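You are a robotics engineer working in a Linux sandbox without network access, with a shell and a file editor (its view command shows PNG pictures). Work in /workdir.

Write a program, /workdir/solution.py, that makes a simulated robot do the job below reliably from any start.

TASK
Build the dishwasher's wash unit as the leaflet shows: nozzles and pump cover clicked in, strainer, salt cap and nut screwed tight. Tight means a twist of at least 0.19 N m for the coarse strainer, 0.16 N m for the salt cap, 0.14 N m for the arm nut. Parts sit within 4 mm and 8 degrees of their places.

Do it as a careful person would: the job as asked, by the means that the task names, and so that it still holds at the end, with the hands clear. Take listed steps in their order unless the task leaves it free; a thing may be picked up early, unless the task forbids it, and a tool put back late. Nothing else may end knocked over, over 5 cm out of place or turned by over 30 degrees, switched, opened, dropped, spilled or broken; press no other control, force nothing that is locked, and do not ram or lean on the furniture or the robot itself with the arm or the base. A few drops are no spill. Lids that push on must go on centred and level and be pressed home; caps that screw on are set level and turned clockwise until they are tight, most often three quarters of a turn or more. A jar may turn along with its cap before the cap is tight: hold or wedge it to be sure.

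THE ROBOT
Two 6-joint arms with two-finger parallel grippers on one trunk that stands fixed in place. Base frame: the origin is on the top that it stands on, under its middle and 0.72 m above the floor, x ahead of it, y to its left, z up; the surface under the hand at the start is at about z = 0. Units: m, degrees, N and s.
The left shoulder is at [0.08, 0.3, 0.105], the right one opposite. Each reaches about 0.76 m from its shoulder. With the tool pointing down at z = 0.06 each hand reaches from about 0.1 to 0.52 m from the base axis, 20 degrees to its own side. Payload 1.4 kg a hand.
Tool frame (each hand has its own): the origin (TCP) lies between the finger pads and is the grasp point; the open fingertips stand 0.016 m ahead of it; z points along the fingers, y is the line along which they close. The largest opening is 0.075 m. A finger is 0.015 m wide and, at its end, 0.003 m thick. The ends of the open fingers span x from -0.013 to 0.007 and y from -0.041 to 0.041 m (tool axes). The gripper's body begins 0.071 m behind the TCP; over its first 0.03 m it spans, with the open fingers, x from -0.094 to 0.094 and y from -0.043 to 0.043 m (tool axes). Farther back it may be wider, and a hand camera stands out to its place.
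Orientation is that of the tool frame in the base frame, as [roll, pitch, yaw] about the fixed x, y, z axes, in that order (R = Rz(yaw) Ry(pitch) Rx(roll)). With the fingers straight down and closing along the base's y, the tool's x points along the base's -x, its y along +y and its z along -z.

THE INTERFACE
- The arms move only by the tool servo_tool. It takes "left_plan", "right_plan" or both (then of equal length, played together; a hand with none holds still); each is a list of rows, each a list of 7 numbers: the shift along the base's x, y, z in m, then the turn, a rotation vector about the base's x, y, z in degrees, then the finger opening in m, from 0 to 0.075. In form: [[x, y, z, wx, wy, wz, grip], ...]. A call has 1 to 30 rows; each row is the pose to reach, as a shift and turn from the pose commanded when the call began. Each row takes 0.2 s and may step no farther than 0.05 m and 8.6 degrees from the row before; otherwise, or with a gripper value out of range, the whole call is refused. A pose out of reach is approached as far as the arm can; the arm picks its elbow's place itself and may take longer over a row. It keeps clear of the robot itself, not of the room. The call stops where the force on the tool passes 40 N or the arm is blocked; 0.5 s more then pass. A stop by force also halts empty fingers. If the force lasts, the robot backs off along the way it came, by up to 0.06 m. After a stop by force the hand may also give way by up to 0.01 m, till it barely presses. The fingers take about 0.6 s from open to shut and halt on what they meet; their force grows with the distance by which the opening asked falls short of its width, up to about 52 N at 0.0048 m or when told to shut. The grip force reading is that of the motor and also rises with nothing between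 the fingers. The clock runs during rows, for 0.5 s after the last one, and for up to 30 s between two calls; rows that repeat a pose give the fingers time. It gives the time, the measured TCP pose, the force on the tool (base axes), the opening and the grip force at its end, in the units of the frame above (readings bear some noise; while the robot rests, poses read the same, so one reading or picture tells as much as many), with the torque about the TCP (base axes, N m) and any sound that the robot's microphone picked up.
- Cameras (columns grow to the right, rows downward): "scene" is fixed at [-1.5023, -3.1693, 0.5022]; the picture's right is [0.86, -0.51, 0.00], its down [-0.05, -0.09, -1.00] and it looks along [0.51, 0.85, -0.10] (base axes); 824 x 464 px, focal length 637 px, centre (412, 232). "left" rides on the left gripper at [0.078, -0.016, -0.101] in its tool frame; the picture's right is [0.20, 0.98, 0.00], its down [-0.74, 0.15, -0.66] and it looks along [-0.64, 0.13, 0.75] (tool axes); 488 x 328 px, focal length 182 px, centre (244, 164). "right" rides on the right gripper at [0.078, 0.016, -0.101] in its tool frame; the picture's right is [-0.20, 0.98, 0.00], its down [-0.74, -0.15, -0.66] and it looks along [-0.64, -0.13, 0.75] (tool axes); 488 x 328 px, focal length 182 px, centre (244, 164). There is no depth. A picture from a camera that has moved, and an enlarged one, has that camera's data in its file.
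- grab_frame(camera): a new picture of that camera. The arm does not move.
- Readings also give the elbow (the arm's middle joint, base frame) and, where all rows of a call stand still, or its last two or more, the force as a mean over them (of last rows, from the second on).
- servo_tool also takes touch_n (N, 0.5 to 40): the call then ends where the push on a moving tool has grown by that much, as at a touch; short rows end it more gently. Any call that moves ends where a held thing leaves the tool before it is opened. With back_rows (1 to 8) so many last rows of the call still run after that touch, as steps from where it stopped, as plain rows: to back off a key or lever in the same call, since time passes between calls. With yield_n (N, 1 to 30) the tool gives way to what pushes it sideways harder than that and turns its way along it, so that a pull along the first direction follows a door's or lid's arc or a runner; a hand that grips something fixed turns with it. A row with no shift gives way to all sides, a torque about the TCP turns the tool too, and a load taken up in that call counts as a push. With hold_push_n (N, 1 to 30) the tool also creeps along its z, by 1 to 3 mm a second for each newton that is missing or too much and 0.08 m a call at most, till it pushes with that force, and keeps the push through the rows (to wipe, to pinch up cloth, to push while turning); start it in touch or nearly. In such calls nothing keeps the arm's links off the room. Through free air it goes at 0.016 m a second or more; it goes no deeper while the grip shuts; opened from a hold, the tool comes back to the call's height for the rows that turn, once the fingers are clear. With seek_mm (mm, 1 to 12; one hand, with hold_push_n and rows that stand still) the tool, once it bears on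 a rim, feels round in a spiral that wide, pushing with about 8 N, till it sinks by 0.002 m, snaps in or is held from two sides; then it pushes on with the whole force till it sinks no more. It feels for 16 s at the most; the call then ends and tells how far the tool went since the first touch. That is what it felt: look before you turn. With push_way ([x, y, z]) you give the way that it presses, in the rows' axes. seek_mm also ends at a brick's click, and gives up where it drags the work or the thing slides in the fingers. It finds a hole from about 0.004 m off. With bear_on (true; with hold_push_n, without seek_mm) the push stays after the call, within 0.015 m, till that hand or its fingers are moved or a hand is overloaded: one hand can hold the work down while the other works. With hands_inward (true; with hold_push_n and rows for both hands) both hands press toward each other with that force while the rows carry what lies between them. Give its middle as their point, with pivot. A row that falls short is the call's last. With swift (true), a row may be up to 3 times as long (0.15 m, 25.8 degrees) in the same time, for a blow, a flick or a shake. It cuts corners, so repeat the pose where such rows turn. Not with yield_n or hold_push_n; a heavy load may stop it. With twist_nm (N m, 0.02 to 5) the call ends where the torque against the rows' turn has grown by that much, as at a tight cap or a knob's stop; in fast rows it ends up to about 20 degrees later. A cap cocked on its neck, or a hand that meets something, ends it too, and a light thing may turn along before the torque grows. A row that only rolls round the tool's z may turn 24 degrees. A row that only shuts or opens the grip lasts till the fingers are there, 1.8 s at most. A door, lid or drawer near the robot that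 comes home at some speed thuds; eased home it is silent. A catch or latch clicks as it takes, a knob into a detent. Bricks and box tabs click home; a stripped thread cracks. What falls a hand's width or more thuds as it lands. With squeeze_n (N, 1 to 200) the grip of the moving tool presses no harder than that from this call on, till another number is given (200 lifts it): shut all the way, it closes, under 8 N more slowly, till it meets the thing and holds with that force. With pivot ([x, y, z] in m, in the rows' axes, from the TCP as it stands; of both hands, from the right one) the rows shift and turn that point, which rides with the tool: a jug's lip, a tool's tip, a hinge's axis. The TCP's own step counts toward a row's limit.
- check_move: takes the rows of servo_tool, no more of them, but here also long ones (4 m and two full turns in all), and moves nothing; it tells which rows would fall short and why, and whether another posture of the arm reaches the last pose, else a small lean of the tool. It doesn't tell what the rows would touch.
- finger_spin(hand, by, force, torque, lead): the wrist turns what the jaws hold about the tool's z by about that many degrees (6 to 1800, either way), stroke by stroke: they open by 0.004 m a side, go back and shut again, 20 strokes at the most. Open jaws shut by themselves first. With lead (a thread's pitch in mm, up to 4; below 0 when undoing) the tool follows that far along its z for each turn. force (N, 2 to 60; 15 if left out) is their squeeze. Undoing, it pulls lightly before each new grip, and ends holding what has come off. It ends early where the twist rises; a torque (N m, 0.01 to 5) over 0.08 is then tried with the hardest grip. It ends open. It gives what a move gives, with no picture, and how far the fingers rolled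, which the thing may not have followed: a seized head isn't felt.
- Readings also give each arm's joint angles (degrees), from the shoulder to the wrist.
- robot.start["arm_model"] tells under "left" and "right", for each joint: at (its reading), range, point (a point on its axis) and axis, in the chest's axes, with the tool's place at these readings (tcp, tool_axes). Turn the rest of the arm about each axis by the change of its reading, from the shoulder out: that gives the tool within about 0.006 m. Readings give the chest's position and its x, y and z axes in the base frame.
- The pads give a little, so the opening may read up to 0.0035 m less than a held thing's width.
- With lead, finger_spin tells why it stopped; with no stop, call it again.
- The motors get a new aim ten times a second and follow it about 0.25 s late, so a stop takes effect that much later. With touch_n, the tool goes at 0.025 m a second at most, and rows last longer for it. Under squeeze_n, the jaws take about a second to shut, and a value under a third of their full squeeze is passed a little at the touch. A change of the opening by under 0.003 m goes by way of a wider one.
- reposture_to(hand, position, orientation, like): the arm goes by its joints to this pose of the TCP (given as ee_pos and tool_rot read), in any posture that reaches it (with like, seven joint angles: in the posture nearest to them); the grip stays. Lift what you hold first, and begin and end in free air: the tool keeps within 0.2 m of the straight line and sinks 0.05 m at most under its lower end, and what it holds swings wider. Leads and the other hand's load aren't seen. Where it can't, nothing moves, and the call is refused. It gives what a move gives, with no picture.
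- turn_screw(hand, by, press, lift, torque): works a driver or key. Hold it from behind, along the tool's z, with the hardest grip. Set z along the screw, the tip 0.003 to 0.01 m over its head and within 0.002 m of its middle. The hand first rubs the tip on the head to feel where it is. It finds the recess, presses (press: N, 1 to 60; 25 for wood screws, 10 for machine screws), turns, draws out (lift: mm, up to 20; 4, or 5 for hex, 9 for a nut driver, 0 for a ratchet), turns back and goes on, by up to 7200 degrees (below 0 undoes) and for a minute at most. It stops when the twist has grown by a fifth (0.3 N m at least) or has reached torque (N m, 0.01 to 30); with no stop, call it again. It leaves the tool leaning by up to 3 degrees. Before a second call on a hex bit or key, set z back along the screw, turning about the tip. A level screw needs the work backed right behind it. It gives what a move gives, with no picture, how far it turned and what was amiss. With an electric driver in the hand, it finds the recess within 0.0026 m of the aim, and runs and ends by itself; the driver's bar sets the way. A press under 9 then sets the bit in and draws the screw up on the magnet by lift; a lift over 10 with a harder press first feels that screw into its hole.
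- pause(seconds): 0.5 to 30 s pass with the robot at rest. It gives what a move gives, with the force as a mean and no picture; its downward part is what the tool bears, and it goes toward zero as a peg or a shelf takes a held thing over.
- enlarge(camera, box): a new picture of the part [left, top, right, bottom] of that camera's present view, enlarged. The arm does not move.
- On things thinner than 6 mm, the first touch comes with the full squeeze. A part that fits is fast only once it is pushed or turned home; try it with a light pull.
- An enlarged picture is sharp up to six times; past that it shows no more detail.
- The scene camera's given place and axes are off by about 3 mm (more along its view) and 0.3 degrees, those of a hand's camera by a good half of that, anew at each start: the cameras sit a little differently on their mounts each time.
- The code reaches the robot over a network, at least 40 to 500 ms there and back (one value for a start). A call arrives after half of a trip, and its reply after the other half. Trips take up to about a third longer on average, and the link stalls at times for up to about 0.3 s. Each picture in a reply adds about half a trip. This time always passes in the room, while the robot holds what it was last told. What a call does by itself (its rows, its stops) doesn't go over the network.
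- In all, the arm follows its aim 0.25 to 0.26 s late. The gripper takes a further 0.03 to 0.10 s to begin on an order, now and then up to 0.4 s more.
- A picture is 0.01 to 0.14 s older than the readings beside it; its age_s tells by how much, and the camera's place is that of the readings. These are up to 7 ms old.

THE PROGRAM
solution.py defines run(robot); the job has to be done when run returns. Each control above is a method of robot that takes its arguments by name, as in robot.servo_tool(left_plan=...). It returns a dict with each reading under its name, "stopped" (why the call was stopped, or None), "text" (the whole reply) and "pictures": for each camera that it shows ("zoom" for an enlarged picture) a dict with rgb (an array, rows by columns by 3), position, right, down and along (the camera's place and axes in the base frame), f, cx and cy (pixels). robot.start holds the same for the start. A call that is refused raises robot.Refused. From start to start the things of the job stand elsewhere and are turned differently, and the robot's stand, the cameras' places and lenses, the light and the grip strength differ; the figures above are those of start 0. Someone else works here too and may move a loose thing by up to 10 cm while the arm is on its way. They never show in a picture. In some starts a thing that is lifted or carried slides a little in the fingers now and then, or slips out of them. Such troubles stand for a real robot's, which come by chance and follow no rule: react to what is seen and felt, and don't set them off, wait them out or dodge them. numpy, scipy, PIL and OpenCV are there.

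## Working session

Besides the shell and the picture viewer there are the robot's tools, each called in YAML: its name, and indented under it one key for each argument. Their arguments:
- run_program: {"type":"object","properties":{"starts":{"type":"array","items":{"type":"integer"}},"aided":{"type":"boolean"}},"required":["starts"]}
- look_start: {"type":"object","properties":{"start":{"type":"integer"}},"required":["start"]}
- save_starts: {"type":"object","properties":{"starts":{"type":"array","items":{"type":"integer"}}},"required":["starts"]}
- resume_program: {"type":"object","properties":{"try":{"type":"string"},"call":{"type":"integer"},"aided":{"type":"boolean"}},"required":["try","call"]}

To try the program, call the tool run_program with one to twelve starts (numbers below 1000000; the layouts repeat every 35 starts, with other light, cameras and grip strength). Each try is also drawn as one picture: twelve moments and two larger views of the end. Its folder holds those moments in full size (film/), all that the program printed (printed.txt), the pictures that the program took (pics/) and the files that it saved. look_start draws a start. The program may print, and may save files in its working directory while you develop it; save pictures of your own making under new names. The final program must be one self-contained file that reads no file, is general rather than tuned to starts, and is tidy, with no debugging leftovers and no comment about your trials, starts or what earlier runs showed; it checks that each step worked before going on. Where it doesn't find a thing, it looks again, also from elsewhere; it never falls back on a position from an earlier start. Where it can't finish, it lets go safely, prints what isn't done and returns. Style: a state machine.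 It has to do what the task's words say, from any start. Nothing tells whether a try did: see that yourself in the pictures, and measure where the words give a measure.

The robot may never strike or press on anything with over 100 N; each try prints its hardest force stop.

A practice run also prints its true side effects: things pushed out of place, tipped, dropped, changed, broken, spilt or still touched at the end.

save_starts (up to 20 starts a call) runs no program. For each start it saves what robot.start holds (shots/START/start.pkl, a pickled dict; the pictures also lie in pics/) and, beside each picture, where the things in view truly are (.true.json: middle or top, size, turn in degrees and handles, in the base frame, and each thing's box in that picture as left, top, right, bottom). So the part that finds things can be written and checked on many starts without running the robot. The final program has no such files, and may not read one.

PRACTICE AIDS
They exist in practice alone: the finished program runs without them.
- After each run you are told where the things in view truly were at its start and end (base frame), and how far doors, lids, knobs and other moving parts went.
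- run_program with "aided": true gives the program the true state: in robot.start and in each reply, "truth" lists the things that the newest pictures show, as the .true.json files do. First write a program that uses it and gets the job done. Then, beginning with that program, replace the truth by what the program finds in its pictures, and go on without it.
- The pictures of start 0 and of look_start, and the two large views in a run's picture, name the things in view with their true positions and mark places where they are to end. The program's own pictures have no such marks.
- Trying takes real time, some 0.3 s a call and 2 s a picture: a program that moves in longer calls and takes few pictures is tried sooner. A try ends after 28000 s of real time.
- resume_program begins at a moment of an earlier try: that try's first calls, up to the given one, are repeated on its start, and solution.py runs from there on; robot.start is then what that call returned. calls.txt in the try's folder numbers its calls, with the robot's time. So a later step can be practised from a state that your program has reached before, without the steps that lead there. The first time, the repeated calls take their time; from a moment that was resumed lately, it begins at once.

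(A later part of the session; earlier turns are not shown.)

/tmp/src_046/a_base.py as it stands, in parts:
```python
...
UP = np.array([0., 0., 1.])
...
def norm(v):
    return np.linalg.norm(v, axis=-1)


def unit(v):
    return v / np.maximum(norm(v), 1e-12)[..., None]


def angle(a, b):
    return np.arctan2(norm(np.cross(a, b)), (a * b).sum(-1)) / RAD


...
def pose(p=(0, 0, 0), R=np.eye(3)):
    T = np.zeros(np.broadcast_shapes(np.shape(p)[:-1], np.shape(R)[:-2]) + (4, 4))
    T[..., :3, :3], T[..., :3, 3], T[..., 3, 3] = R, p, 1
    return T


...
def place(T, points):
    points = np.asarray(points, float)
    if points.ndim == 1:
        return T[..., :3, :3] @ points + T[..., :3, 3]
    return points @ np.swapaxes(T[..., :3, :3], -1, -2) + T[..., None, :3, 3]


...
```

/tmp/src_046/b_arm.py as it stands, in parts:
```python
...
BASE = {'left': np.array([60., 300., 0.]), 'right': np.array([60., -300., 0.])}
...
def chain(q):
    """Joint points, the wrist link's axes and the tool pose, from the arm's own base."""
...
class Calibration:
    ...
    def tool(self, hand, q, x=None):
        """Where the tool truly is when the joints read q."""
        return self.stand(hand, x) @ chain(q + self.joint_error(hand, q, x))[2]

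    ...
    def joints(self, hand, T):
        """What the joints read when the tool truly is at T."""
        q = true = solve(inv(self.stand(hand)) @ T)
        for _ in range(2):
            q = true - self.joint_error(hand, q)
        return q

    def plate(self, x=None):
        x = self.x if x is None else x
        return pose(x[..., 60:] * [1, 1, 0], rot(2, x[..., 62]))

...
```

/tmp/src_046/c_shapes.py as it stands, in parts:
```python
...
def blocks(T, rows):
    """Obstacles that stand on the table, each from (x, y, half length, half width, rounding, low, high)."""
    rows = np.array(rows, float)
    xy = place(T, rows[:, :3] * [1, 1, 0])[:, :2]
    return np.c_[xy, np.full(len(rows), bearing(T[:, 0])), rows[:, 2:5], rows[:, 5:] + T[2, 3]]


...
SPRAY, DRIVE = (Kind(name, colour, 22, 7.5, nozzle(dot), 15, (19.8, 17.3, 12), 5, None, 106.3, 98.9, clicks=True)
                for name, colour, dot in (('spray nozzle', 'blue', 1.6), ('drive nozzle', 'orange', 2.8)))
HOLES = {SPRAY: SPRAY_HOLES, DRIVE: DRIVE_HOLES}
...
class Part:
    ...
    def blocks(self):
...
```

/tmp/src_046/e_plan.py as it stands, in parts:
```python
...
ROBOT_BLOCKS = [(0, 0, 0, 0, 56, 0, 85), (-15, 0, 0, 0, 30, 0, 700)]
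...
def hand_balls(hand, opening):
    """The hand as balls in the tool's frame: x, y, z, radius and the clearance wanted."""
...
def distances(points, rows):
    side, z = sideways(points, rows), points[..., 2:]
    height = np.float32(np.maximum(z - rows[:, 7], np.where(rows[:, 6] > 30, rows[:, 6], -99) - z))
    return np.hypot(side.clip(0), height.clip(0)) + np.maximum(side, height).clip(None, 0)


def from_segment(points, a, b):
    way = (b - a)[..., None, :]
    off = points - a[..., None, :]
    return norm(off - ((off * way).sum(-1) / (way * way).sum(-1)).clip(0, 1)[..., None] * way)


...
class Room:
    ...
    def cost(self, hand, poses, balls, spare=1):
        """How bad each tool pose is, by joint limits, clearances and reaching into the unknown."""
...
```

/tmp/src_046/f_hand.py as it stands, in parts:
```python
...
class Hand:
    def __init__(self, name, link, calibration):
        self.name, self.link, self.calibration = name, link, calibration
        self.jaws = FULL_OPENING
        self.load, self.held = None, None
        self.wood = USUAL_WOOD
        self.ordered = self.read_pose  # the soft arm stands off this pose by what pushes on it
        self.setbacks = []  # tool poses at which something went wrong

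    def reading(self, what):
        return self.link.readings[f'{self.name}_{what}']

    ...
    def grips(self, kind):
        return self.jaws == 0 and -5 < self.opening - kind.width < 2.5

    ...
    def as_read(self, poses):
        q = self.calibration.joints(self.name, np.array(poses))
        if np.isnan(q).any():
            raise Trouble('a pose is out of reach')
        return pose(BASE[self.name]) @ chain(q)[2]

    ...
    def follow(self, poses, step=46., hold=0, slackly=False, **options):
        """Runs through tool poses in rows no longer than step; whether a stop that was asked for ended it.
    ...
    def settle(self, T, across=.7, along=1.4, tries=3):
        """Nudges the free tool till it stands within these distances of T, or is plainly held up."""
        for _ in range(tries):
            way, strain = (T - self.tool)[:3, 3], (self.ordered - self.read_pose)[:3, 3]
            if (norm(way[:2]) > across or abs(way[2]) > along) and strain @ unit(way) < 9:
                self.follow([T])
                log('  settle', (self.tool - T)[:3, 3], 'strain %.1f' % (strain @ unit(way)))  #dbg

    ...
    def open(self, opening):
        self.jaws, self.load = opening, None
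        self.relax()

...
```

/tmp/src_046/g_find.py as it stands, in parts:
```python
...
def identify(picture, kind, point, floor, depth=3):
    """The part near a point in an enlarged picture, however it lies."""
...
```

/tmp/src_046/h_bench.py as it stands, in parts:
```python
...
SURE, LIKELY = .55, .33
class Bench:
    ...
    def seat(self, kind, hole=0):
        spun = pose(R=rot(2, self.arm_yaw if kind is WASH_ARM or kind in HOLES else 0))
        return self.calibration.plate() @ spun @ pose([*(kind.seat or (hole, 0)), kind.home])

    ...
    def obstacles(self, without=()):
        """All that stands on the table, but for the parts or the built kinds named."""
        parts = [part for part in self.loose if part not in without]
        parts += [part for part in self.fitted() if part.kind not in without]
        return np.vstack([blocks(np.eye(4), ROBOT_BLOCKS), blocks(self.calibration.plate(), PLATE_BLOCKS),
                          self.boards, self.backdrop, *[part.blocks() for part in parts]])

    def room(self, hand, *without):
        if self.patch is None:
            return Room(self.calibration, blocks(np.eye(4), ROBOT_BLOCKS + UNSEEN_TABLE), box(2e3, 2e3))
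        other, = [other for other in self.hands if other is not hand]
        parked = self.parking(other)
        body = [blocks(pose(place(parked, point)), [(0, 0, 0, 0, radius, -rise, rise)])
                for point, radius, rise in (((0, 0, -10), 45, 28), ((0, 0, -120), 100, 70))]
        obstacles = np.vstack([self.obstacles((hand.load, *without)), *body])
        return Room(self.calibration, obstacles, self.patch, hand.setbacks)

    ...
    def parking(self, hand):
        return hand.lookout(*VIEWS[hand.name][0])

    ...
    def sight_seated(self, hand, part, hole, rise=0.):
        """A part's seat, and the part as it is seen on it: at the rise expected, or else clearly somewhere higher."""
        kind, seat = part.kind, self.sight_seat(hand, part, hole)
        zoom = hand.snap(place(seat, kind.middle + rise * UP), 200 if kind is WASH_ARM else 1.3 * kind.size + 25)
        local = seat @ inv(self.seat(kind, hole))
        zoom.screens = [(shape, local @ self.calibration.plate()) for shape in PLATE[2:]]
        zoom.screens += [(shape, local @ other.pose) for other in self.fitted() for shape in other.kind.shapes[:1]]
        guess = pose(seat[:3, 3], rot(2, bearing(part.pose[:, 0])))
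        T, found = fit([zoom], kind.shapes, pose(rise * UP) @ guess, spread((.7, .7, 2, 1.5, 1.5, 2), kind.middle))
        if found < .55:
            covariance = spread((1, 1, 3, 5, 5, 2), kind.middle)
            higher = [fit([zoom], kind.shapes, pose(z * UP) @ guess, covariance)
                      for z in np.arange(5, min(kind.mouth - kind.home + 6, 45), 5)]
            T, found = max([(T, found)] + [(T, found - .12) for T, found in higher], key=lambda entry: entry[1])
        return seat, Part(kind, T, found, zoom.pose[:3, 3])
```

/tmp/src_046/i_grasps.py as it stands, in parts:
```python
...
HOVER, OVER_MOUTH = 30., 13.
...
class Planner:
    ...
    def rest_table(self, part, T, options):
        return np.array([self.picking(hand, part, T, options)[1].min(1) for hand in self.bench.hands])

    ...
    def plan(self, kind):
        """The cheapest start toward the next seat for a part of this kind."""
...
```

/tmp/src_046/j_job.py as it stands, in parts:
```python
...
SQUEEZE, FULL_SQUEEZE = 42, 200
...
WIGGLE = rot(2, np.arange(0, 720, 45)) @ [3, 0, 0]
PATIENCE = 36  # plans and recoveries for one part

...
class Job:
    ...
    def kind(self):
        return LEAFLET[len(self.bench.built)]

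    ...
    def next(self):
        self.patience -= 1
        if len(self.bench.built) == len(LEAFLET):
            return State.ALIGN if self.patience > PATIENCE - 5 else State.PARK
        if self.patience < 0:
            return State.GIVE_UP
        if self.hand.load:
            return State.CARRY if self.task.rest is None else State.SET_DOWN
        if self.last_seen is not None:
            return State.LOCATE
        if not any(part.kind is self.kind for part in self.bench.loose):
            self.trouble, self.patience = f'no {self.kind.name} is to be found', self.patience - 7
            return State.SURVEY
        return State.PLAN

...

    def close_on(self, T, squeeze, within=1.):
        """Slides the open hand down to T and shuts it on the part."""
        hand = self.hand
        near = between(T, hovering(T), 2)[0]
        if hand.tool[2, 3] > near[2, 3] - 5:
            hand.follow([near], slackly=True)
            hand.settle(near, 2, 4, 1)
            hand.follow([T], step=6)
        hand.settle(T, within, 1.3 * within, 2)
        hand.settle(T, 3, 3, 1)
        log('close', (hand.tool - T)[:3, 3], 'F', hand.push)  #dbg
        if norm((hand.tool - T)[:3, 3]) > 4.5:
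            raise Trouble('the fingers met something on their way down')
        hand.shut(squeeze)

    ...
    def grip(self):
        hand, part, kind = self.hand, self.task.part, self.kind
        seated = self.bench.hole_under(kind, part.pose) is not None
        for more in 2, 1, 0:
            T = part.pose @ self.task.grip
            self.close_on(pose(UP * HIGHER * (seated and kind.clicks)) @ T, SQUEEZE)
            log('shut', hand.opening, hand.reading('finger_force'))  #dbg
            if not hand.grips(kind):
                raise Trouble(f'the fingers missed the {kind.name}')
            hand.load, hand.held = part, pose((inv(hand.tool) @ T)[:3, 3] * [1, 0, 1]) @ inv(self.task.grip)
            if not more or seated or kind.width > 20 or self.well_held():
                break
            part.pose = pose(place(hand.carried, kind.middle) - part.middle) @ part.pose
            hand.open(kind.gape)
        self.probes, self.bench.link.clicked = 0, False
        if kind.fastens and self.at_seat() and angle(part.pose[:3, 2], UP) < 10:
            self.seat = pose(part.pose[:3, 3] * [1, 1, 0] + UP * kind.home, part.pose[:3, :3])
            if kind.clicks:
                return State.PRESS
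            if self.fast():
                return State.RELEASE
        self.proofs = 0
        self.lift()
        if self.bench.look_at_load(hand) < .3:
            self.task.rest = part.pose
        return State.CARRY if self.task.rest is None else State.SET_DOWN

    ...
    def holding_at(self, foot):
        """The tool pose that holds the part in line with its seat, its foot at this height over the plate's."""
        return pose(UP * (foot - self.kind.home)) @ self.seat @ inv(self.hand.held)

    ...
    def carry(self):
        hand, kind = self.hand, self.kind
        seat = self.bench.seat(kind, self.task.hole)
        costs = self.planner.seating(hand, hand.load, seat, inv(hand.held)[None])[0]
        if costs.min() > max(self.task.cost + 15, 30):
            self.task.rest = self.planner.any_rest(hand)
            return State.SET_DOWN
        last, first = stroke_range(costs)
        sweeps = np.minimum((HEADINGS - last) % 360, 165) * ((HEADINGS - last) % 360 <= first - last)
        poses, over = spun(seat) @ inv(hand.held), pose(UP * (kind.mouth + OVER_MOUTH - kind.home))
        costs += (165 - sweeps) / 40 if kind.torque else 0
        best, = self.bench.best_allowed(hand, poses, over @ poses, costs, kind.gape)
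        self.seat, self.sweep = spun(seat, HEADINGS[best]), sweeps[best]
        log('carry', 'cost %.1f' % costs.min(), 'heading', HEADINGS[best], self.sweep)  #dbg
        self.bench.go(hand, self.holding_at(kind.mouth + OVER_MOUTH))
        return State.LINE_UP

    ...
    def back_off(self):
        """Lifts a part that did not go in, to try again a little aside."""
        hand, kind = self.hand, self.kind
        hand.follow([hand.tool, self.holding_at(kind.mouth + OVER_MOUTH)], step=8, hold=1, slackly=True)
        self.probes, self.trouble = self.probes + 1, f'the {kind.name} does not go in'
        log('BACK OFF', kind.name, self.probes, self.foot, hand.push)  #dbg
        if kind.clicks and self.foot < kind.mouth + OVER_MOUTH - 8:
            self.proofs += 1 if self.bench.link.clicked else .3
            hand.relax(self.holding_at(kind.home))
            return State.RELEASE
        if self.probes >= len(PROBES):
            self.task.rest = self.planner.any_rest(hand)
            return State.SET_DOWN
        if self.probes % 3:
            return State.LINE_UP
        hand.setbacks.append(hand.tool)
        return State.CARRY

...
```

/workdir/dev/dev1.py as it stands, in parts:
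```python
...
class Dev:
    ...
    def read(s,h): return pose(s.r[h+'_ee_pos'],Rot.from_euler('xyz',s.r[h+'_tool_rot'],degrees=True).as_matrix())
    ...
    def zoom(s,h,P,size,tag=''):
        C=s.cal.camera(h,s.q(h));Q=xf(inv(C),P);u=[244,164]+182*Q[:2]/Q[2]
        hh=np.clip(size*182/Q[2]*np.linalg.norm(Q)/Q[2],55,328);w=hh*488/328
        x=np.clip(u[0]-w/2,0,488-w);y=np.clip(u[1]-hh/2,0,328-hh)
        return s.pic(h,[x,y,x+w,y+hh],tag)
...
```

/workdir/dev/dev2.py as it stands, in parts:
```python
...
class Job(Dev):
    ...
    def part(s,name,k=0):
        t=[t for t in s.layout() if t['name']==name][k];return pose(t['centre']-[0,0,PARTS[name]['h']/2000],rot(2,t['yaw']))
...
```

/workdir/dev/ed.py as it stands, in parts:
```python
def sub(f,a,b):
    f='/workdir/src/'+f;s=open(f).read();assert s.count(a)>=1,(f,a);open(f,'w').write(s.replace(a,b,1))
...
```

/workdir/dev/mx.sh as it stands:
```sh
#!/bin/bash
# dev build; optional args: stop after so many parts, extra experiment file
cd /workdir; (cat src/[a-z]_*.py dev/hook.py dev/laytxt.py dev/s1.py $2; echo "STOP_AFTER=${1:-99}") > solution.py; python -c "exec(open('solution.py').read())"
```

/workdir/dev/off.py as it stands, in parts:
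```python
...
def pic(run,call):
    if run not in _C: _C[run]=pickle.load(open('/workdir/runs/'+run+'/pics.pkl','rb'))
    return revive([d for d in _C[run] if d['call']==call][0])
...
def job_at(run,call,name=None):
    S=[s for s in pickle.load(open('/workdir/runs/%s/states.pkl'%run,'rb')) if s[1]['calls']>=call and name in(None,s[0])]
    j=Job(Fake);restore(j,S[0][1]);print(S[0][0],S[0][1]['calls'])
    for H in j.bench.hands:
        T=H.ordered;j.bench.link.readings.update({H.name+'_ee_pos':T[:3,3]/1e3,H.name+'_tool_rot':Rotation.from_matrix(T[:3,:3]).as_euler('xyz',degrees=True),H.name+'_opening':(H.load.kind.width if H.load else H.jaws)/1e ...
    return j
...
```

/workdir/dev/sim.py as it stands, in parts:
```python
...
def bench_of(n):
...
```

View /workdir/runs/046_start86/film.png

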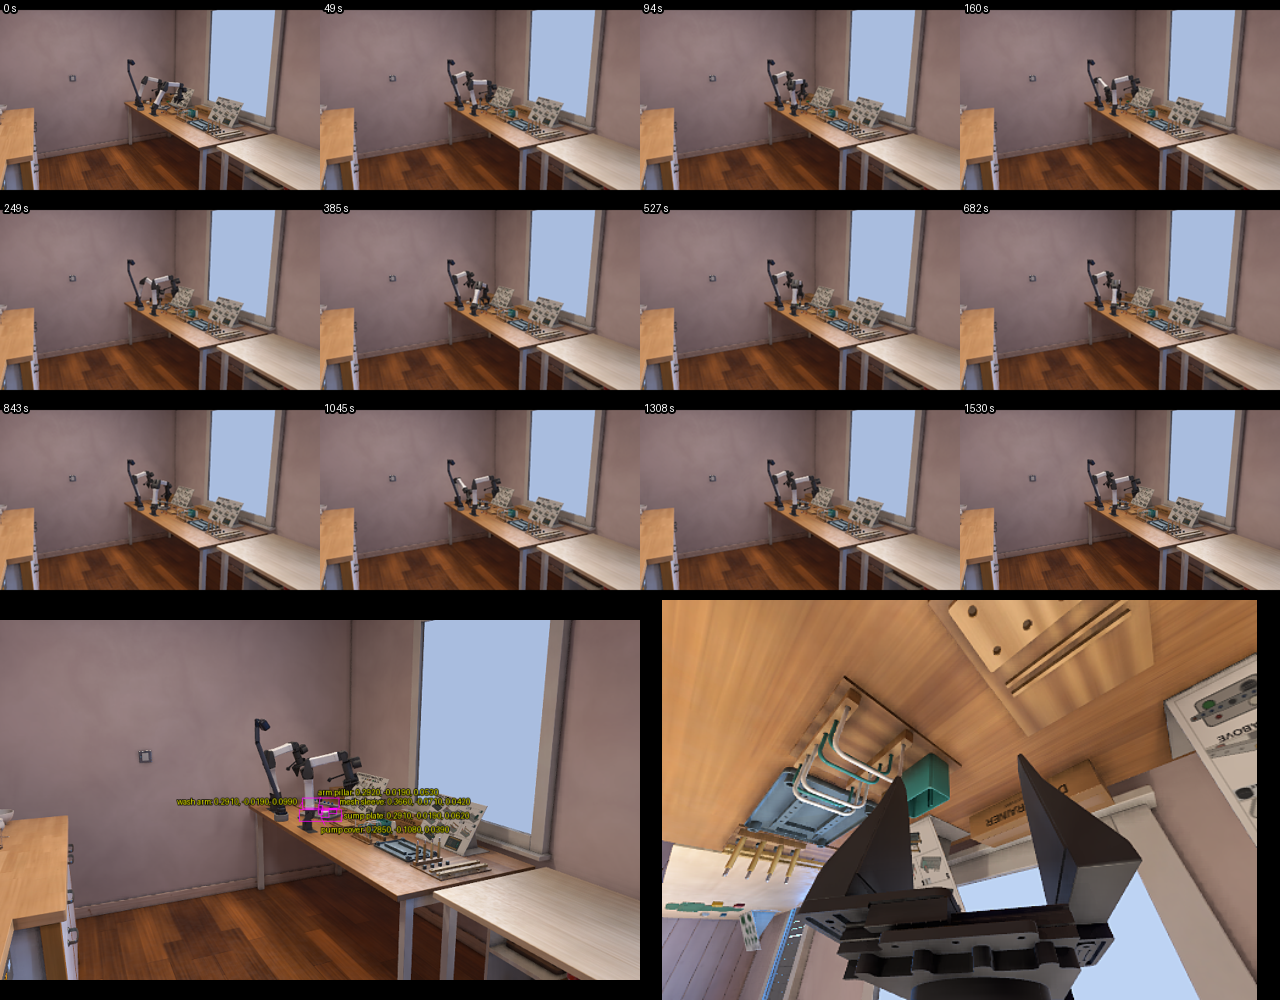

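```bash
cd /workdir && export OMP_NUM_THREADS=1 && cat > /tmp/t1.py <<'E'
exec(open('dev/off.py').read())
for run,calls in ('046_start86',(743,750,771,779,795,823,843,866)),('046_start104',(668,)),('044_start87',(803,)),('044_start76',(689,)):
  for c in calls:
    try: j=job_at(run,c,'GRIP')
    except Exception as e: print(run,c,e);continue
    h,p=j.hand,j.task.part;T=p.pose@j.task.grip
    balls=hand_balls(h.name,p.kind.gape);P=place(T,balls[:,:3])
    rows=j.bench.obstacles((p,));D=distances(P,rows)-balls[:,3:4]
    k=np.unravel_index(D.argmin(),D.shape)
    print(' ',h.name,'mid',p.middle,'y',T[:3,1],'z',T[:3,2],'lowest',(P[:,2]-balls[:,3]).min().round(1),balls[(P[:,2]-balls[:,3]).argmin(),:3],'near',D.min().round(1),balls[k[0],:3],rows[k[1]],'cost',j.bench.room(h,p).cost(h.name,T[None],balls))
E
python /tmp/t1.py
```

```text
GRIP 743
  right mid [ 181.61 -276.62    6.74] y [ 0.1   0.99 -0.13] z [-0.34 -0.09 -0.94] lowest -0.1 [-2.5  15.62 16.  ] near 3.5 [-23.71  13.12  -5.  ] [ 208.44 -276.4    34.19    0.46    0.      7.5    -0.     22.14] cost [5.9]
GRIP 750
  right mid [ 181.34 -276.17    6.53] y [ 0.1   0.99 -0.13] z [-0.38 -0.08 -0.92] lowest -0.3 [-2.5  15.62 16.  ] near 3.6 [-23.71  13.12  -5.  ] [ 208.44 -276.4    34.19    0.46    0.      7.5    -0.     22.14] cost [12.09]
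GRIP 771
  left mid [ 183.64 -275.61    5.82] y [ 0.1   0.86 -0.5 ] z [-0.17 -0.48 -0.86] lowest -6.4 [-2.5  15.62 16.  ] near 1.8 [-23.71 -13.12  -5.  ] [ 208.44 -276.4    34.19    0.46    0.      7.5    -0.     22.14] cost [57.32]
GRIP 779
  right mid [ 181.49 -276.29    6.86] y [ 0.1   0.99 -0.13] z [-0.27 -0.1  -0.96] lowest -0.1 [-2.5  15.62 16.  ] near 4.0 [-23.71  13.12  -5.  ] [ 208.44 -276.4    34.19    0.46    0.      7.5    -0.     22.14] cost [27.21]
GRIP 795
  right mid [ 183.62 -277.67    6.94] y [ 0.09  0.92 -0.38] z [ 0.1  -0.39 -0.91] lowest -4.3 [ 7.5  15.62 16.  ] near 4.9 [  85.   16. -109.] [  60. -300.    0.    0.    0.   68.   62.  122.] cost [49.26]
GRIP 823
  left mid [ 183.38 -274.46    5.9 ] y [-0.09 -0.86  0.5 ] z [-0.39 -0.43 -0.81] lowest -7.0 [  7.5  -15.62  16.  ] near 6.3 [-94.    36.25 -53.  ] [  60. -300.    0.    0.    0.   68.   62.  122.] cost [64.74]
GRIP 843
  right mid [ 184.75 -276.45    7.08] y [ 0.09  0.92 -0.38] z [ 0.23 -0.39 -0.89] lowest -4.3 [ 7.5  15.62 16.  ] near -0.3 [  85.   16. -109.] [  60. -300.    0.    0.    0.   68.   62.  122.] cost [67.32]
GRIP 866
  right mid [ 181.51 -275.19    6.44] y [0.1  0.99 0.  ] z [-0.46  0.05 -0.89] lowest 1.7 [ -2.5  -15.62  16.  ] near 0.4 [-94.   -36.25 -53.  ] [ 306.27 -339.52  -90.31   80.     42.      0.      0.     20.  ] cost [41.51]
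GRIP 670
  right mid [ 569.73 -281.65    7.47] y [0.71 0.69 0.13] z [ 0.59 -0.48 -0.65] lowest -1.4 [  7.5  -15.62  16.  ] near -1.5 [-2.5  15.62 16.  ] [673.96 -61.96  -2.66  88.   212.     0.     0.    45.  ] cost [26.41]
GRIP 803
  right mid [133.15 -24.66   6.16] y [ 0.86  0.49 -0.13] z [-0.32  0.32 -0.89] lowest -1.1 [-2.5  15.62 16.  ] near 20.4 [-94.   -13.12 -53.  ] [ 319.   -233.85  -89.76   95.    125.      0.      0.      8.  ] cost [12.38]
GRIP 691
  right mid [192.87 -98.45   7.17] y [-0.95 -0.16  0.26] z [-0.29  0.72 -0.63] lowest -3.6 [  7.5  -15.62  16.  ] near 31.1 [  7.5  -36.25 -53.  ] [ 392.93 -223.63  -86.98   95.    125.      0.      0.      8.  ] cost [39.93]
```

```bash
cd /workdir && export OMP_NUM_THREADS=1 && grep -c "meet the other arm" runs/04[3-6]*/log.txt | grep -v ":0"; echo; grep -c "robot's body" runs/04[3-6]*/log.txt | grep -v ":0"; cat > /tmp/t2.py <<'E'
exec(open('dev/off.py').read())
for run,c,st,foots in ('046_start82',930,'INSERT',(119,111,99)),('046_start82',955,'INSERT',(140,119,111,99,80)),('046_start82',1035,'INSERT',(140,119,111,99,80)):
    j=job_at(run,c,st);h=j.hand;o=[x for x in j.bench.hands if x is not h][0]
    print('other',o.tool[:3,3],o.q,'park',j.bench.parking(o)[:3,3])
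    J=place(pose(BASE[o.name]),chain(o.q)[0]);print(J)
    for f in foots:
        T=j.holding_at(f);R=h.as_read([T])[0]
        balls=h.balls();P=place(R,balls[:,:3])
        d=[(from_segment(P,J[i],J[i+1])-balls[:,3]) for i in range(3)]
        print(f,T[:3,3],'z',T[:3,2],'x',T[:3,0],[(x.min().round(),balls[x.argmin(),:3]) for x in d],'cost',j.bench.room(h).cost(h.name,T[None],hand_balls(h.name,26)), 'body',(distances(P,blocks(np.eye(4),ROBOT_BLOCKS))-balls[:,3:4]).min())
E
python /tmp/t2.py
```

```text
runs/044_start87/log.txt:2
runs/046_start82/log.txt:17

runs/044_start76/log.txt:4
runs/046_start81/log.txt:1
runs/046_start82/log.txt:17
runs/046_start92/log.txt:1
runs/046_start99/log.txt:2
INSERT 930
other [ 272.18 -422.5   245.  ] [-29.58  -9.98  86.14  82.21   0.85  -0.74] park [ 272.18 -422.5   245.  ]
[[  77.39 -309.87  105.  ]
 [  37.61 -287.29  365.01]
 [ 232.01 -397.64  481.88]
 [ 255.73 -411.11  413.09]]
119 [ 112.67 -226.17  148.41] z [-0.07 -0.58 -0.81] x [ 0.12  0.8  -0.59] [(np.float64(34.0), array([-94.  , -30.62, -53.  ])), (np.float64(90.0), array([-88., -39., -75.])), (np.float64(223.0), array([-88.,  39., -75.]))] cost [0.09] body 12.838054656982422
111 [ 112.67 -226.17  140.41] z [-0.07 -0.58 -0.81] x [ 0.12  0.8  -0.59] [(np.float64(34.0), array([-94.  , -30.62, -53.  ])), (np.float64(97.0), array([-88., -39., -75.])), (np.float64(228.0), array([-88.,  39., -75.]))] cost [0.07] body 5.762897491455078
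99 [ 112.67 -226.17  128.41] z [-0.07 -0.58 -0.81] x [ 0.12  0.8  -0.59] [(np.float64(34.0), array([-94.  , -30.62, -53.  ])), (np.float64(107.0), array([-88., -39., -75.])), (np.float64(235.0), array([-88.,  39., -75.]))] cost [0.21] body -0.117401123046875
INSERT 955
other [ 272.18 -422.5   245.  ] [-29.58  -9.98  86.14  82.21   0.85  -0.74] park [ 272.18 -422.5   245.  ]
[[  77.39 -309.87  105.  ]
 [  37.61 -287.29  365.01]
 [ 232.01 -397.64  481.88]
 [ 255.73 -411.11  413.09]]
140 [ 115.92 -227.16  168.96] z [-0.29 -0.51 -0.81] x [ 0.4   0.7  -0.59] [(np.float64(46.0), array([-94. ,  -7.5, -53. ])), (np.float64(84.0), array([-88. , -23.4, -75. ])), (np.float64(211.0), array([-88.,  39., -75.]))] cost [9.51] body 20.786911010742188
119 [ 115.92 -227.16  147.96] z [-0.29 -0.51 -0.81] x [ 0.4   0.7  -0.59] [(np.float64(45.0), array([-94. ,  -7.5, -53. ])), (np.float64(99.0), array([-88. , -23.4, -75. ])), (np.float64(222.0), array([-88.,  39., -75.]))] cost [2.64] body 12.810632705688477
111 [ 115.92 -227.16  139.96] z [-0.29 -0.51 -0.81] x [ 0.4   0.7  -0.59] [(np.float64(45.0), array([-94. ,  -7.5, -53. ])), (np.float64(106.0), array([-88. , -23.4, -75. ])), (np.float64(227.0), array([-88.,  39., -75.]))] cost [1.78] body 6.162149429321289
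99 [ 115.92 -227.16  127.96] z [-0.29 -0.51 -0.81] x [ 0.4   0.7  -0.59] [(np.float64(44.0), array([-94. ,  -7.5, -53. ])), (np.float64(116.0), array([-88. , -23.4, -75. ])), (np.float64(234.0), array([-88.,  39., -75.]))] cost [1.1] body 1.3898086547851562
80 [ 115.92 -227.16  108.96] z [-0.29 -0.51 -0.81] x [ 0.4   0.7  -0.59] [(np.float64(43.0), array([-94. ,  -7.5, -53. ])), (np.float64(132.0), array([-88. , -23.4, -75. ])), (np.float64(247.0), array([-88.,  39., -75.]))] cost [50.93] body 0.7879867553710938
INSERT 1035
other [ 272.18 -422.5   245.  ] [-29.58  -9.98  86.14  82.21   0.85  -0.74] park [ 272.18 -422.5   245.  ]
[[  77.39 -309.87  105.  ]
 [  37.61 -287.29  365.01]
 [ 232.01 -397.64  481.88]
 [ 255.73 -411.11  413.09]]Traceback (most recent call last):
  File "/tmp/t2.py", line 7, in <module>
    T=j.holding_at(f);R=h.as_read([T])[0]
                        ~~~~~~~~~^^^^^
  File "/workdir/src/f_hand.py", line 97, in as_read
    raise Trouble('a pose is out of reach')
Trouble: a pose is out of reach
```

```bash
cd /workdir && export OMP_NUM_THREADS=1 && cat > /tmp/t2.py <<'E'
exec(open('dev/off.py').read())
for run,c,st,foots in ('046_start82',930,'INSERT',(111,)),('046_start82',955,'INSERT',(111,)):
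    j=job_at(run,c,st);h=j.hand
    for f in foots:
        T=j.holding_at(f);R=h.as_read([T])[0]
        print(T[:3,3],R[:3,3],place(T,[-94,0,-53]),place(R,[-94,0,-53]))
E
python /tmp/t2.py; sed -n '/^def identify/,/^def /p' src/g_find.py; grep -h "other arm\|robot's body" runs/044_start87/log.txt runs/044_start76/log.txt runs/046_start{81,92,99}/log.txt | cut -c1-220; cat dev/sim.py | head -80
```

```text
INSERT 930
[ 112.67 -226.17  140.41] [ 105.54 -232.02  154.98] [ 105.76 -270.84  238.39] [  99.6  -271.33  255.3 ]
INSERT 955
[ 115.92 -227.16  139.96] [ 109.12 -232.78  154.03] [  93.46 -265.42  238.33] [  87.75 -265.21  254.71]
def identify(picture, kind, point, floor, depth=3):
    """The part near a point in an enlarged picture, however it lies."""
    distance = norm(point - picture.pose[:3, 3])
    mask = filled(picture, kind, distance)

    def resting(axis, pixel):
        middle = picture.at_height(pixel, floor + kind.rise(axis))
        return pose(middle, swing(UP, axis)) @ pose(-kind.middle)

    centre, solids, guesses = picture.pixel(point), pieces(kind.shapes, np.eye(4)), []
    spans = picture.pixel(point + kind.size * picture.pose[:3, :2].T) - centre
    scale = 24 / norm(spans).max()
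    shift = np.c_[scale * np.eye(2), 40 - scale * centre]
    small = cv2.warpAffine(cv2.blur(np.float32(picture.free * (2. * mask - 1)), (3, 3)), shift, (81, 81))
    astray = np.float32(.1 * ((np.indices((39, 39)) - 19.) ** 2).sum(0) * (kind.size / 24 / 25) ** 2)
    for axis in AXES[AXES[:, 2] > -.1] if kind.two_ended else AXES:
        T = resting(axis, centre)
        inside = np.float32(picture.silhouette([place(T, s) for s in solids], (43, 43), centre - 21 / scale, scale))
        rim = .5 * (cv2.dilate(inside, np.ones((5, 5))) - inside)
        scores = cv2.matchTemplate(small, (inside - rim) / max(inside.sum() + rim.sum(), 1), cv2.TM_CCORR)
        _, score, _, best = cv2.minMaxLoc(scores - astray)
        score += .5 * usual(kind, T) + .1 * (axis[2] > .99)
        guesses.append((score, axis, centre + (np.array(best) - 19) / scale))
    guesses.sort(key=lambda guess: -guess[0])
    tried, options = [], [Part(kind, pose(point), 0.)]
    for score, axis, pixel in guesses:
        if len(tried) < 5 and score > max(.7, guesses[0][0] - .22) and all(angle(axis, a) > 30 for a in tried):
            tried.append(axis)
            part = appraise(picture, kind, resting(axis, pixel), (2, 2, 2, 8, 8, .1), depth, mask)
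            options.append(appraise(picture, kind, part.pose, (2, 2, 2, 4, 4, .1), depth / 2, mask, coarse=False))
    return max(options, key=lambda part: part.trust * len(picture.edges(kind.shapes, part.pose)[0]) ** .15)


def appraise(picture, kind, guess, sigmas, depth=0, mask=None, coarse=True):
709|1133 not allowed 12 right hand would fall short: row 10, 11, 12 (row 10: the arm would meet the other arm; short by 0.005 m and 1.0 degrees; no clear posture reaches the last pose from here; it does with the tool tur
710|1133 not allowed 12 right hand would fall short: row 10, 11, 12 (row 10: the arm would meet the other arm; short by 0.022 m and 6.0 degrees; no clear posture reaches the last pose from here; it does with the tool tur
285|394 not allowed 11 left hand would fall short: row 5, 6, 7, 8, 9, 10, 11 (row 5: the arm would meet the robot's body; short by 0.013 m and 9.0 degrees; another posture of the arm reaches the last pose)
686|996 not allowed 11 right hand would fall short: row 6, 7, 8, 9, 10, 11 (row 6: the arm would meet the robot's body; short by 0.002 m and 6.0 degrees; another posture of the arm reaches the last pose)
687|996 not allowed 11 right hand would fall short: row 7, 8, 9, 10, 11 (row 7: the arm would meet the robot's body; short by 0.011 m and 20.0 degrees; another posture of the arm reaches the last pose)
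688|996 not allowed 12 right hand would fall short: row 6, 7, 8, 9, 10, 11, 12 (row 6: the arm would meet the robot's body; short by 0.002 m and 6.0 degrees; another posture of the arm reaches the last pose)
116|148 not allowed 9 left hand would fall short: row 8, 9 (row 8: the arm would meet the robot's body; short by 0.03 m and 0.0 degrees; another posture of the arm reaches the last pose)
860|1142 not allowed 12 right hand would fall short: row 7 (row 7: the arm would meet the robot's body; short by 0.003 m and 6.0 degrees; another posture of the arm reaches the last pose)
107|122 not allowed 7 right hand would fall short: row 5, 6, 7 (row 5: the arm would meet the robot's body; short by 0.018 m and 3.0 degrees; no clear posture reaches the last pose from here)
108|122 not allowed 11 right hand would fall short: row 9, 10, 11 (row 9: the arm would meet the robot's body; short by 0.019 m and 7.0 degrees; no clear posture reaches the last pose from here)
exec(open('/workdir/dev/off.py').read());import time
cv2.setNumThreads(1)
def bench_of(n):
    b=Bench(Fake);tr={t[0]:t for t in LAY[n]};P=lambda t:pose([t[1][0]*1e3,t[1][1]*1e3,0],rot(2,t[2]))
    b.calibration.put_plate(P(tr['sump plate']),(1,1,1));A=P(tr['wash arm'])
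    NB=P(tr['nozzle board']) if 'nozzle board' in tr else P(tr['bearing ring'])@pose([45,-20,0])
    B=[blocks(A,ARM_REST_BLOCKS),blocks(NB,NOZZLE_BOARD_BLOCKS)]+([blocks(P(tr['sump board']),SUMP_BOARD_BLOCKS)] if 'sump board' in tr else [])
    b.boards=np.vstack(B);L=tr.get('wash unit leaflet');b.backdrop=blocks(P(L)@pose(R=rot(2,90))@pose([-96,0,0]) if L else pose(A[:3,3]+[70,0,0]),LEAFLET_BLOCKS)
    for name,c,yaw,tilt in LAY[n]:
        if name in KN:
            k=KN[name];c=np.array(c)*1e3;a=yaw-90
            if 2<tilt<40:
                d=rot(2,HEADINGS)@[20,0,0];f=np.array([b.floor(c+x) for x in d]);a=bearing(-(d*f[:,None]).sum(0))
            T=pose(c,rot(2,a)@rot(1,tilt) if k is not WASH_ARM else rot(2,yaw))@pose(-k.middle);p=Part(k,T,1,c+UP*300)
            if k is not WASH_ARM and not 2<tilt<80: b.ground(p)
            b.loose.append(p)
    b.widen_patch();return b
def play(n,verbose=False):
    b=bench_of(n);pl=Planner(b);o=[];t0=time.time()
    for k in LEAFLET:
        if not any(p.kind is k for p in b.loose): continue
        s=k.name.split()[1][:4] if k not in HOLES else k.name[:2];txt=''
        for it in range(6):
            p=pl.plan(k)
            if (WASH_ARM,0) in b.built and 'turn' not in txt and p.cost>4:
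                y=pl.better_yaw(p)
                if y is not None:
                    txt+=' turn%+d'%(y-b.arm_yaw)
                    for _ in range(4):
                        c,h,poses=pl.turning(y);b.arm_yaw+=sum(wrap(np.diff(bearing(poses[:,:3,1]))));txt+='(%s%.0f)'%(h.name[0],c)
                        if abs(y-b.arm_yaw)<2: break
                    continue
            txt+=' %s%+.0f:%.0f'%(p.hand.name[0].upper(),lean(p.grip),p.cost)
            if p.rest is None: break
            p.part.pose=p.rest
            if p.rest[2,2]<.5: p.part.pose=pose(p.part.middle*[1,1,0]+UP*(k.radius+b.floor(p.part.middle)),rot(2,bearing(p.rest[:3,2]))@rot(1,90))@pose(-k.middle)
        if k is WASH_ARM: b.arm_yaw=HEADINGS[pl.seating(p.hand,p.part,b.seat(k),p.grip[None])[0].argmin()];txt+=' y%d'%wrap(b.arm_yaw,180)
        if k.torque:
            p.part.pose=pose(UP*k.pitch*k.turns)@b.seat(k);c,h,g,f,l=pl.screwing(p.part)
            if c>5.5: txt+=' s%s%+.0f/%.0f:%.0f'%(h.name[0],lean(g),f-l,c)
        b.loose.remove(p.part);b.built.append((k,p.hole))
        if verbose or it or p.cost>7 or ' s' in txt: o.append(s+txt)
    if abs(wrap(b.arm_yaw,180))>3:
        Y=pl.free_yaws();y=Y[(abs(wrap(Y,180))+abs(Y-b.arm_yaw)/100).argmin()];c,h,poses=pl.turning(y);o.append('align%+d>%d(%s%.0f)'%(y-b.arm_yaw,wrap(y,180),h.name[0],c))
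    print('%2d %3.0fs'%(n,time.time()-t0),' | '.join(o),flush=True)
if __name__=='__main__':
    for n in eval(sys.argv[1]): play(n,len(sys.argv)>2)
```

```bash
cd /workdir && W=170 dev/lg 046_start71 300 345; W=170 dev/lg 046_start86 535 570
```

```text
303|392 close [-0.5 -0.4 -0.3] F -0.20
304|394 shut 53.00 37.80
306|395 held 0.91 0.91 [ 0.9  0.1  0.4 -0.3  0.3  0. ]
307|395 carry cost 1.4 heading 210.00 45.00
308|401 arrived off [ 0.1 -0.1 -6.2] [0.5, -1.4, -0.3]
311|402 plate 0.79 [-1.1 -1.5  0.6  0.2 -0.3 -0.1]
311|402 seat 0.79 [ 0.7 -0.5  0.5] yaw 0.0
312|402 held 0.95 0.94 [-2.5  0.1  2.8  0.4  0.5  0. ]
313|404   strain left [ 0.   0.3 -9.8] 0.54 F [-0.1 -1.1  0.4]
313|404 near [-1.1 -0.7] 42.77 F 0.40
314|405 BACK OFF pump cover 1 47.34 -0.20
316|405 plate 0.81 [-0.4 -0.9  0.4  0.1 -0.1  0.2]
316|405 seat 0.83 [ 0.8 -0.4  0.3] yaw 0.0
317|405 held 0.94 0.94 [-0.1  0.   0.   0.1  0.1  0. ]
318|407   strain left [ -2.1   0.4 -10.6] 0.77 F [ 0.4 -2.6  0.6]
318|407 near [ 1.2 -1.6] 44.95 F 0.60
319|408 BACK OFF pump cover 2 49.45 -0.10
321|408 plate 0.82 [-0.7  0.1  0.1  0.1 -0.   0. ]
321|408 seat 0.81 [-0.  -0.5  0.2] yaw 0.0
322|408 held 0.96 0.96 [-0.  0.  0. -0. -0.  0.]
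323|410   strain left [ -0.8   1.7 -11.8] 0.86 F [ 0.4 -0.3  0.1]
323|410 near [ 0.2 -1. ] 43.98 F 0.10
324|412   strain left [-1.4  0.4 -7.9] 0.38 F [-0.2 -0.6 -0.4]
324|412 BACK OFF pump cover 3 53.48 -0.40
325|412 carry cost 3.6 heading 172.50 0.00
326|414   strain left [ -1.    1.1 -11.8] 0.94 F [-0.3 -0.3  0. ]
326|414 arrived off [ 0.8 -1.3 11.8] [-0.3, -0.3, 0.0]
329|415 plate 0.84 [-0.5  2.2 -0.  -0.1 -0.2  0. ]
329|415 seat 0.83 [-1.6 -0.5 -0.4] yaw 0.0
330|415 held 0.96 0.96 [-0.1 -0.   0.  -0.  -0.   0. ]
333|418 near [0.3 0.3] 34.08 F -1.20
334|420 lower 26.60 [-0.2 -1.1] 30.24 F 0.20 
335|424  # servo_tool  heard: snap
335|424 lower 26.60 [-0.  -1.1] 23.08 F -0.20 wiggled
336|425 eased [-0.7 -1.1] 22.46 F -0.70 tips 8.6 probe 3
340|428 plate 0.87 [-0.8  2.   0.1  0.1 -0.3 -0.1]
340|428 seat 0.87 [-1.6 -0.8 -0.2] yaw 0.0
341|428 check pump cover 0.82 [-0.3  0.  -0.4] tilt 0.1 
341|428 plan arm pillar left cost 1.1 lean 40 hole 0 rest None at [209.8  98.6  24.2]
344|434 recheck 0.00 [ 2.3 -7.3  2.9] tilt 68 
344|434 TROUBLE the arm pillar is not where it was 0.00
535|808 seat 0.83 [-1.6  0.5  0. ] yaw -0.5
536|808 held 0.83 0.83 [-0.  -0.   0.  -0.  -0.1 -0. ]
538|811 near [-0.5 -0.3] 109.23 F -0.80
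539|813 lower 100.30 [0.8 0.5] 102.33 F 0.40 
540|815 press [1.5 0.1] 97.99 F 3.50
541|816 press [1.4 0.7] 95.44 F 6.10
542|818 press [1.9 0.7] 93.95 F 7.80
543|820 press [2.2 1.1] 90.20 F 9.20
544|821 press [2.  1.8] 88.96 F 12.60
545|823 press [2.4 1.7] 87.91 F 15.10
546|824 unclicked [ 0.1 -1.9] 98.76 F 1.70 tips 11.6 probe 0
547|826 BACK OFF spray nozzle 1 107.64 -7.50
552|830 seat 0.84 [-1.   0.  -0.6] yaw -1.2
553|830 check spray nozzle 0.73 [0.2 0.4 1.6] tilt 0.3 
553|830 TROUBLE check failed spray nozzle 0.73 [0.2 0.4 1.6] 0.31
553|830 plan spray nozzle right cost 0.6 lean 15 hole -124 rest None at [ 339.  -130.7  110.9]
556|834 recheck 0.66 [ 0.3  0.1 -0.1] tilt 0 
559|838 close [-0.6 -0.2  1.1] F 0.50
560|839 shut 13.20 36.10
561|841 press [ 1.  -0.2] 95.39 F 1.90
562|842 press [1.8 1.1] 93.92 F 5.60
563|844 press [2.1 2.1] 92.41 F 6.70
564|846  # servo_tool  heard: snap
564|846 press [3.3 1.9] 89.80 F 8.20
565|847 eased [0.5 0.2] 98.78 F 0.20 tips 17.8 probe 0
569|850 seat 0.85 [-0.6 -1.2 -0.6] yaw -0.9
570|850 check spray nozzle 0.68 [ 0.5  0.6 -0.6] tilt 1.3 
570|850 plan spray nozzle right cost 0.4 lean 10 hole -86 rest None at [ 436.2 -209.    11. ]
```

```bash
cd /workdir && export OMP_NUM_THREADS=1 && cat > /tmp/e1.py <<'E'
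exec(open('/workdir/dev/ed.py').read())
sub('f_hand.py',"""        self.setbacks = []  # tool poses at which something went wrong
""","""        self.setbacks = []  # tool poses at which something went wrong
        self.balked = False  # whether the robot has lately kept it from a pose
""")
sub('f_hand.py',"""            if stopped or max(map(float, re.findall(r'short by ([\\d.]+) m', reply['text'])), default=0) > .012:
                self.ordered = origin = self.read_pose
                if not stopped and len(path):
""","""            short = 1e3 * max(map(float, re.findall(r'short by ([\\d.]+) m', reply['text'])), default=0)
            self.balked |= short > 2
            if stopped or short > 2:
                self.ordered = origin = self.read_pose
                if not stopped and len(path):
""")
sub('f_hand.py',"""            if (norm(way[:2]) > across or abs(way[2]) > along) and strain @ unit(way) < 9:
""","""            held_up = strain @ unit(way) > (9 if unit(way) @ self.reading('wrist_force') < -1.5 else 15)
            if (norm(way[:2]) > across or abs(way[2]) > along) and not held_up:
""")
sub('h_bench.py',"""        body = [blocks(pose(place(parked, point)), [(0, 0, 0, 0, radius, -rise, rise)])
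                for point, radius, rise in (((0, 0, -10), 45, 28), ((0, 0, -120), 100, 70))]
""","""        shoulder, elbow = BASE[other.name] + chain(self.calibration.joints(other.name, parked))[0][:2]
        lumps = [(place(parked, (0, 0, -10)), 45, 28), (place(parked, (0, 0, -120)), 100, 70)]
        lumps += [(point, 52, 44) for point in np.linspace(shoulder, elbow, 4)[1:]]
        body = [blocks(pose(point), [(0, 0, 0, 0, radius, -rise, rise)]) for point, radius, rise in lumps]
""")
sub('h_bench.py',"""        return seat, Part(kind, T, found, zoom.pose[:3, 3])
""","""        if found < .4 and kind in HOLES:
            beside = identify(zoom, kind, place(seat, kind.middle), seat[2, 3] + kind.mouth - kind.home)
            T, found = (beside.pose, beside.trust) if beside.trust > SURE else (T, found)
        return seat, Part(kind, T, found, zoom.pose[:3, 3])
""")
sub('h_bench.py',"""at the rise expected, or else clearly somewhere higher.""","""at the rise expected, or clearly higher, or beside it.""")
sub('j_job.py',"PATIENCE = 36 ","PATIENCE = 60 ")
sub('j_job.py',"self.patience - 7","self.patience - 13")
sub('j_job.py',"""    def close_on(self, T, squeeze, within=1.):
        \"\"\"Slides the open hand down to T and shuts it on the part.\"\"\"""","""    def close_on(self, T, squeeze, within=1., leeway=0.):
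        \"\"\"Slides the open hand down to T, or to within some leeway over it, and shuts it on the part.\"\"\"""")
sub('j_job.py',"""        if norm((hand.tool - T)[:3, 3]) > 4.5:
""","""        off = (hand.tool - T)[:3, 3]
        if norm(off - UP * np.clip(off[2], 0, leeway)) > 4.5:
""")
sub('j_job.py',"""        for more in 2, 1, 0:
""","""        lying = 45 < angle(part.pose[:3, 2], UP) < 135
        for more in 2, 1, 0:
""")
sub('j_job.py',"(seated and kind.clicks)) @ T, SQUEEZE)","(seated and kind.clicks)) @ T, SQUEEZE, leeway=3.5 * lying)")
sub('j_job.py',"self.probes, self.bench.link.clicked = 0, False","self.probes, self.bench.link.clicked, hand.balked = 0, False, False")
sub('j_job.py',"""        hand, kind = self.hand, self.kind
        hand.follow([self.holding_at(kind.mouth + 3.5)], step=6)
""","""        hand, kind = self.hand, self.kind
        hand.balked = False
        hand.follow([self.holding_at(kind.mouth + 3.5)], step=6)
""")
sub('j_job.py',"if kind.clicks and self.foot < kind.mouth + OVER_MOUTH - 8:","if kind.clicks and self.foot < kind.mouth + OVER_MOUTH - 8 and not hand.balked:")
sub('j_job.py',"if self.probes % 3:","if self.probes % 3 and not hand.balked:")
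E
cat dev/ed.py; python /tmp/e1.py; grep -h "short by" runs/04[3-6]*/log.txt | grep servo_tool | grep -v "meet the" | cut -c1-200 | head -20
```

```text
def sub(f,a,b):
    f='/workdir/src/'+f;s=open(f).read();assert s.count(a)>=1,(f,a);open(f,'w').write(s.replace(a,b,1))
def cut(f,a,b,new):
    "replace from marker a up to (not including) marker b"
    f='/workdir/src/'+f;s=open(f).read();i=s.index(a);j=s.index(b,i+1) if b else len(s);open(f,'w').write(s[:i]+new+s[j:])
691|1047  # servo_tool  right hand out of reach, approached as far as the arm can: row 3 (row 3: joint 4 at its end (1 is at the shoulder); short by 0.01 m and 0.0 degrees)
118|145  # servo_tool  right hand out of reach, approached as far as the arm can: row 3 (row 3: joint 4, 6 at its end (1 is at the shoulder); short by 0.005 m and 4.0 degrees)
119|146  # servo_tool  right hand out of reach, approached as far as the arm can: row 1 (row 1: joint 4, 6 at its end (1 is at the shoulder); short by 0.005 m and 6.0 degrees)
120|147  # servo_tool  right hand out of reach, approached as far as the arm can: row 1 (row 1: joint 6 at its end (1 is at the shoulder); short by 0.032 m and 7.0 degrees)
951|1162  # servo_tool  left hand out of reach, approached as far as the arm can: row 3 (row 3: the arm can't take that pose from this posture; short by 0.031 m and 3.0 degrees)
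```

```bash
cd /workdir && export OMP_NUM_THREADS=1 && cat > /tmp/t3.py <<'E'
exec(open('dev/off.py').read())
j=job_at('046_start82',902,'PLAN');print(j.plan(),j.wanted_yaw,j.bench.arm_yaw)
j=job_at('046_start82',1059,'CHECK');z=pic('046_start82',1062);j.bench.arm_yaw=312;seat=j.bench.seat(DRIVE,162);print(seat[:3,3])
b=identify(z,DRIVE,place(seat,DRIVE.middle),seat[2,3]+DRIVE.mouth-DRIVE.home);print(b.trust,b.middle,b.pose[:3,2])
E
python /tmp/t3.py; for l in "[12,7]" "[16,24]" "[11,17]" "[1,3]"; do python dev/sim.py "$l" & done; wait; nproc
```

```text
PLAN 902
plan drive nozzle right cost 6.3 lean 20 hole 162 rest None at [121.1 -95.3  11. ]
State.TURN_ARM 204.44484533699796 301.94484533699796
CHECK 1059
[ 129.42 -252.65   98.9 ]
0.7904099588522464 [ 115.82 -253.09  116.97] [ 0. -0.  1.]
11  39s dr turn+37(l0) R+15:1 | align-37>0(l0)
12  43s sp R-50:17
 1  70s sp R+90:21 turn+90(r1) L+68:14 R-40:9 | align-90>0(r1)
 7  27s 
16  83s sp R+68:18 R-45:10 | dr R+142:49 R+90:16 L-45:11 | align+22>0(l0)
17  50s sp R+128:17 L-45:10 | dr turn+82(l0) R-15:1 | align-82>0(l0)
24  28s pill R+120:9 R-45:2 | sp R+50:69 R+15:1 | dr R+50:507 R+15:1
 3  46s sp R+112:17 L-45:10 | sp R-40:17 L+15:1 | sp L-90:21 L-45:10 | dr turn+75(l0) R-15:1 | align+60>0(r1)
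1
```

```bash
cd /workdir && export OMP_NUM_THREADS=1 && ls -d runs/*start{24,59,94,7,42,77} 2>/dev/null; cat > /tmp/t4.py <<'E'
exec(open('dev/sim.py').read().split("if __name__")[0])
b=bench_of(24);pl=Planner(b)
print(b.backdrop[0],b.boards,b.calibration.plate()[:3,3])
for p in b.loose:
    if p.kind in HOLES:
        t=pl.rest_table(p,p.pose,grips(p.kind));print(p.kind.name,p.middle,p.pose[:3,2],t.min(1),norm(p.middle-BASE['right']))
E
python /tmp/t4.py; dev/mx.sh; echo "046_start86 739 PLAN" > resume.txt; cat dev/hook.py | sed -n '/def resumed/,/^def /p'
```

```text
runs/009_start7
runs/011_start24
runs/037_start7
runs/040_start24
runs/040_start7
[ 608. -145.    0.   88.  212.    0.    0.   45.] [[ 442.   -145.    -81.     63.     30.      0.      0.     12.  ]
 [ 364.   -450.    -89.     95.    125.      0.      0.      8.  ]
 [ 384.   -449.65  -89.     75.     12.      0.      0.     16.  ]
 [ 299.01 -451.13  -89.     80.     42.      0.      0.     20.  ]
 [ 384.    186.    -90.    105.    125.      0.      0.      8.  ]
 [ 296.    114.    -90.     16.     16.      0.      0.     24.  ]] [ 222. -109.    0.]
spray nozzle [ 350. -359.   19.] [0. 0. 1.] [345.69   0.  ] 296.5501643904451
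spray nozzle [ 531. -352.   11.] [0. 0. 1.] [1000.     63.55] 473.9894513594158
spray nozzle [ 295. -317.   11.] [0. 0. 1.] [67.01  0.  ] 235.8707273062938
spray nozzle [ 358. -250.   11.] [0. 0. 1.] [1.41 0.  ] 302.3656726548171
spray nozzle [ 476. -509.   19.] [0. 0. 1.] [1000.    0.] 465.9377640844322
spray nozzle [ 316. -572.   11.] [0. 0. 1.] [1000.      0.09] 373.6856968094979
drive nozzle [ 492. -405.   11.] [0. 0. 1.] [1000.      0.06] 444.7133908485329
drive nozzle [ 543. -274.   11.] [0. 0. 1.] [1000.    493.78] 483.8243482918155
def resumed(j,state):
    _J[0]=j;_L[0]=j.bench.link
    if j.bench.link.readings['time_s']<1: return state
    _T[0]=j.bench.link.readings['time_s'];run,call,name=(open('/workdir/resume.txt').read().split()+[None])[:3]
    S=[s for s in pickle.load(open(_glob.glob('/workdir/runs/%s*/states.pkl'%run)[0],'rb')) if s[1]['calls']==int(call) and name in(None,s[0])]
    restore(j,S[0][1]);return State[S[0][0]]
_run=run;_R0=_time.time()
def run(robot):
```

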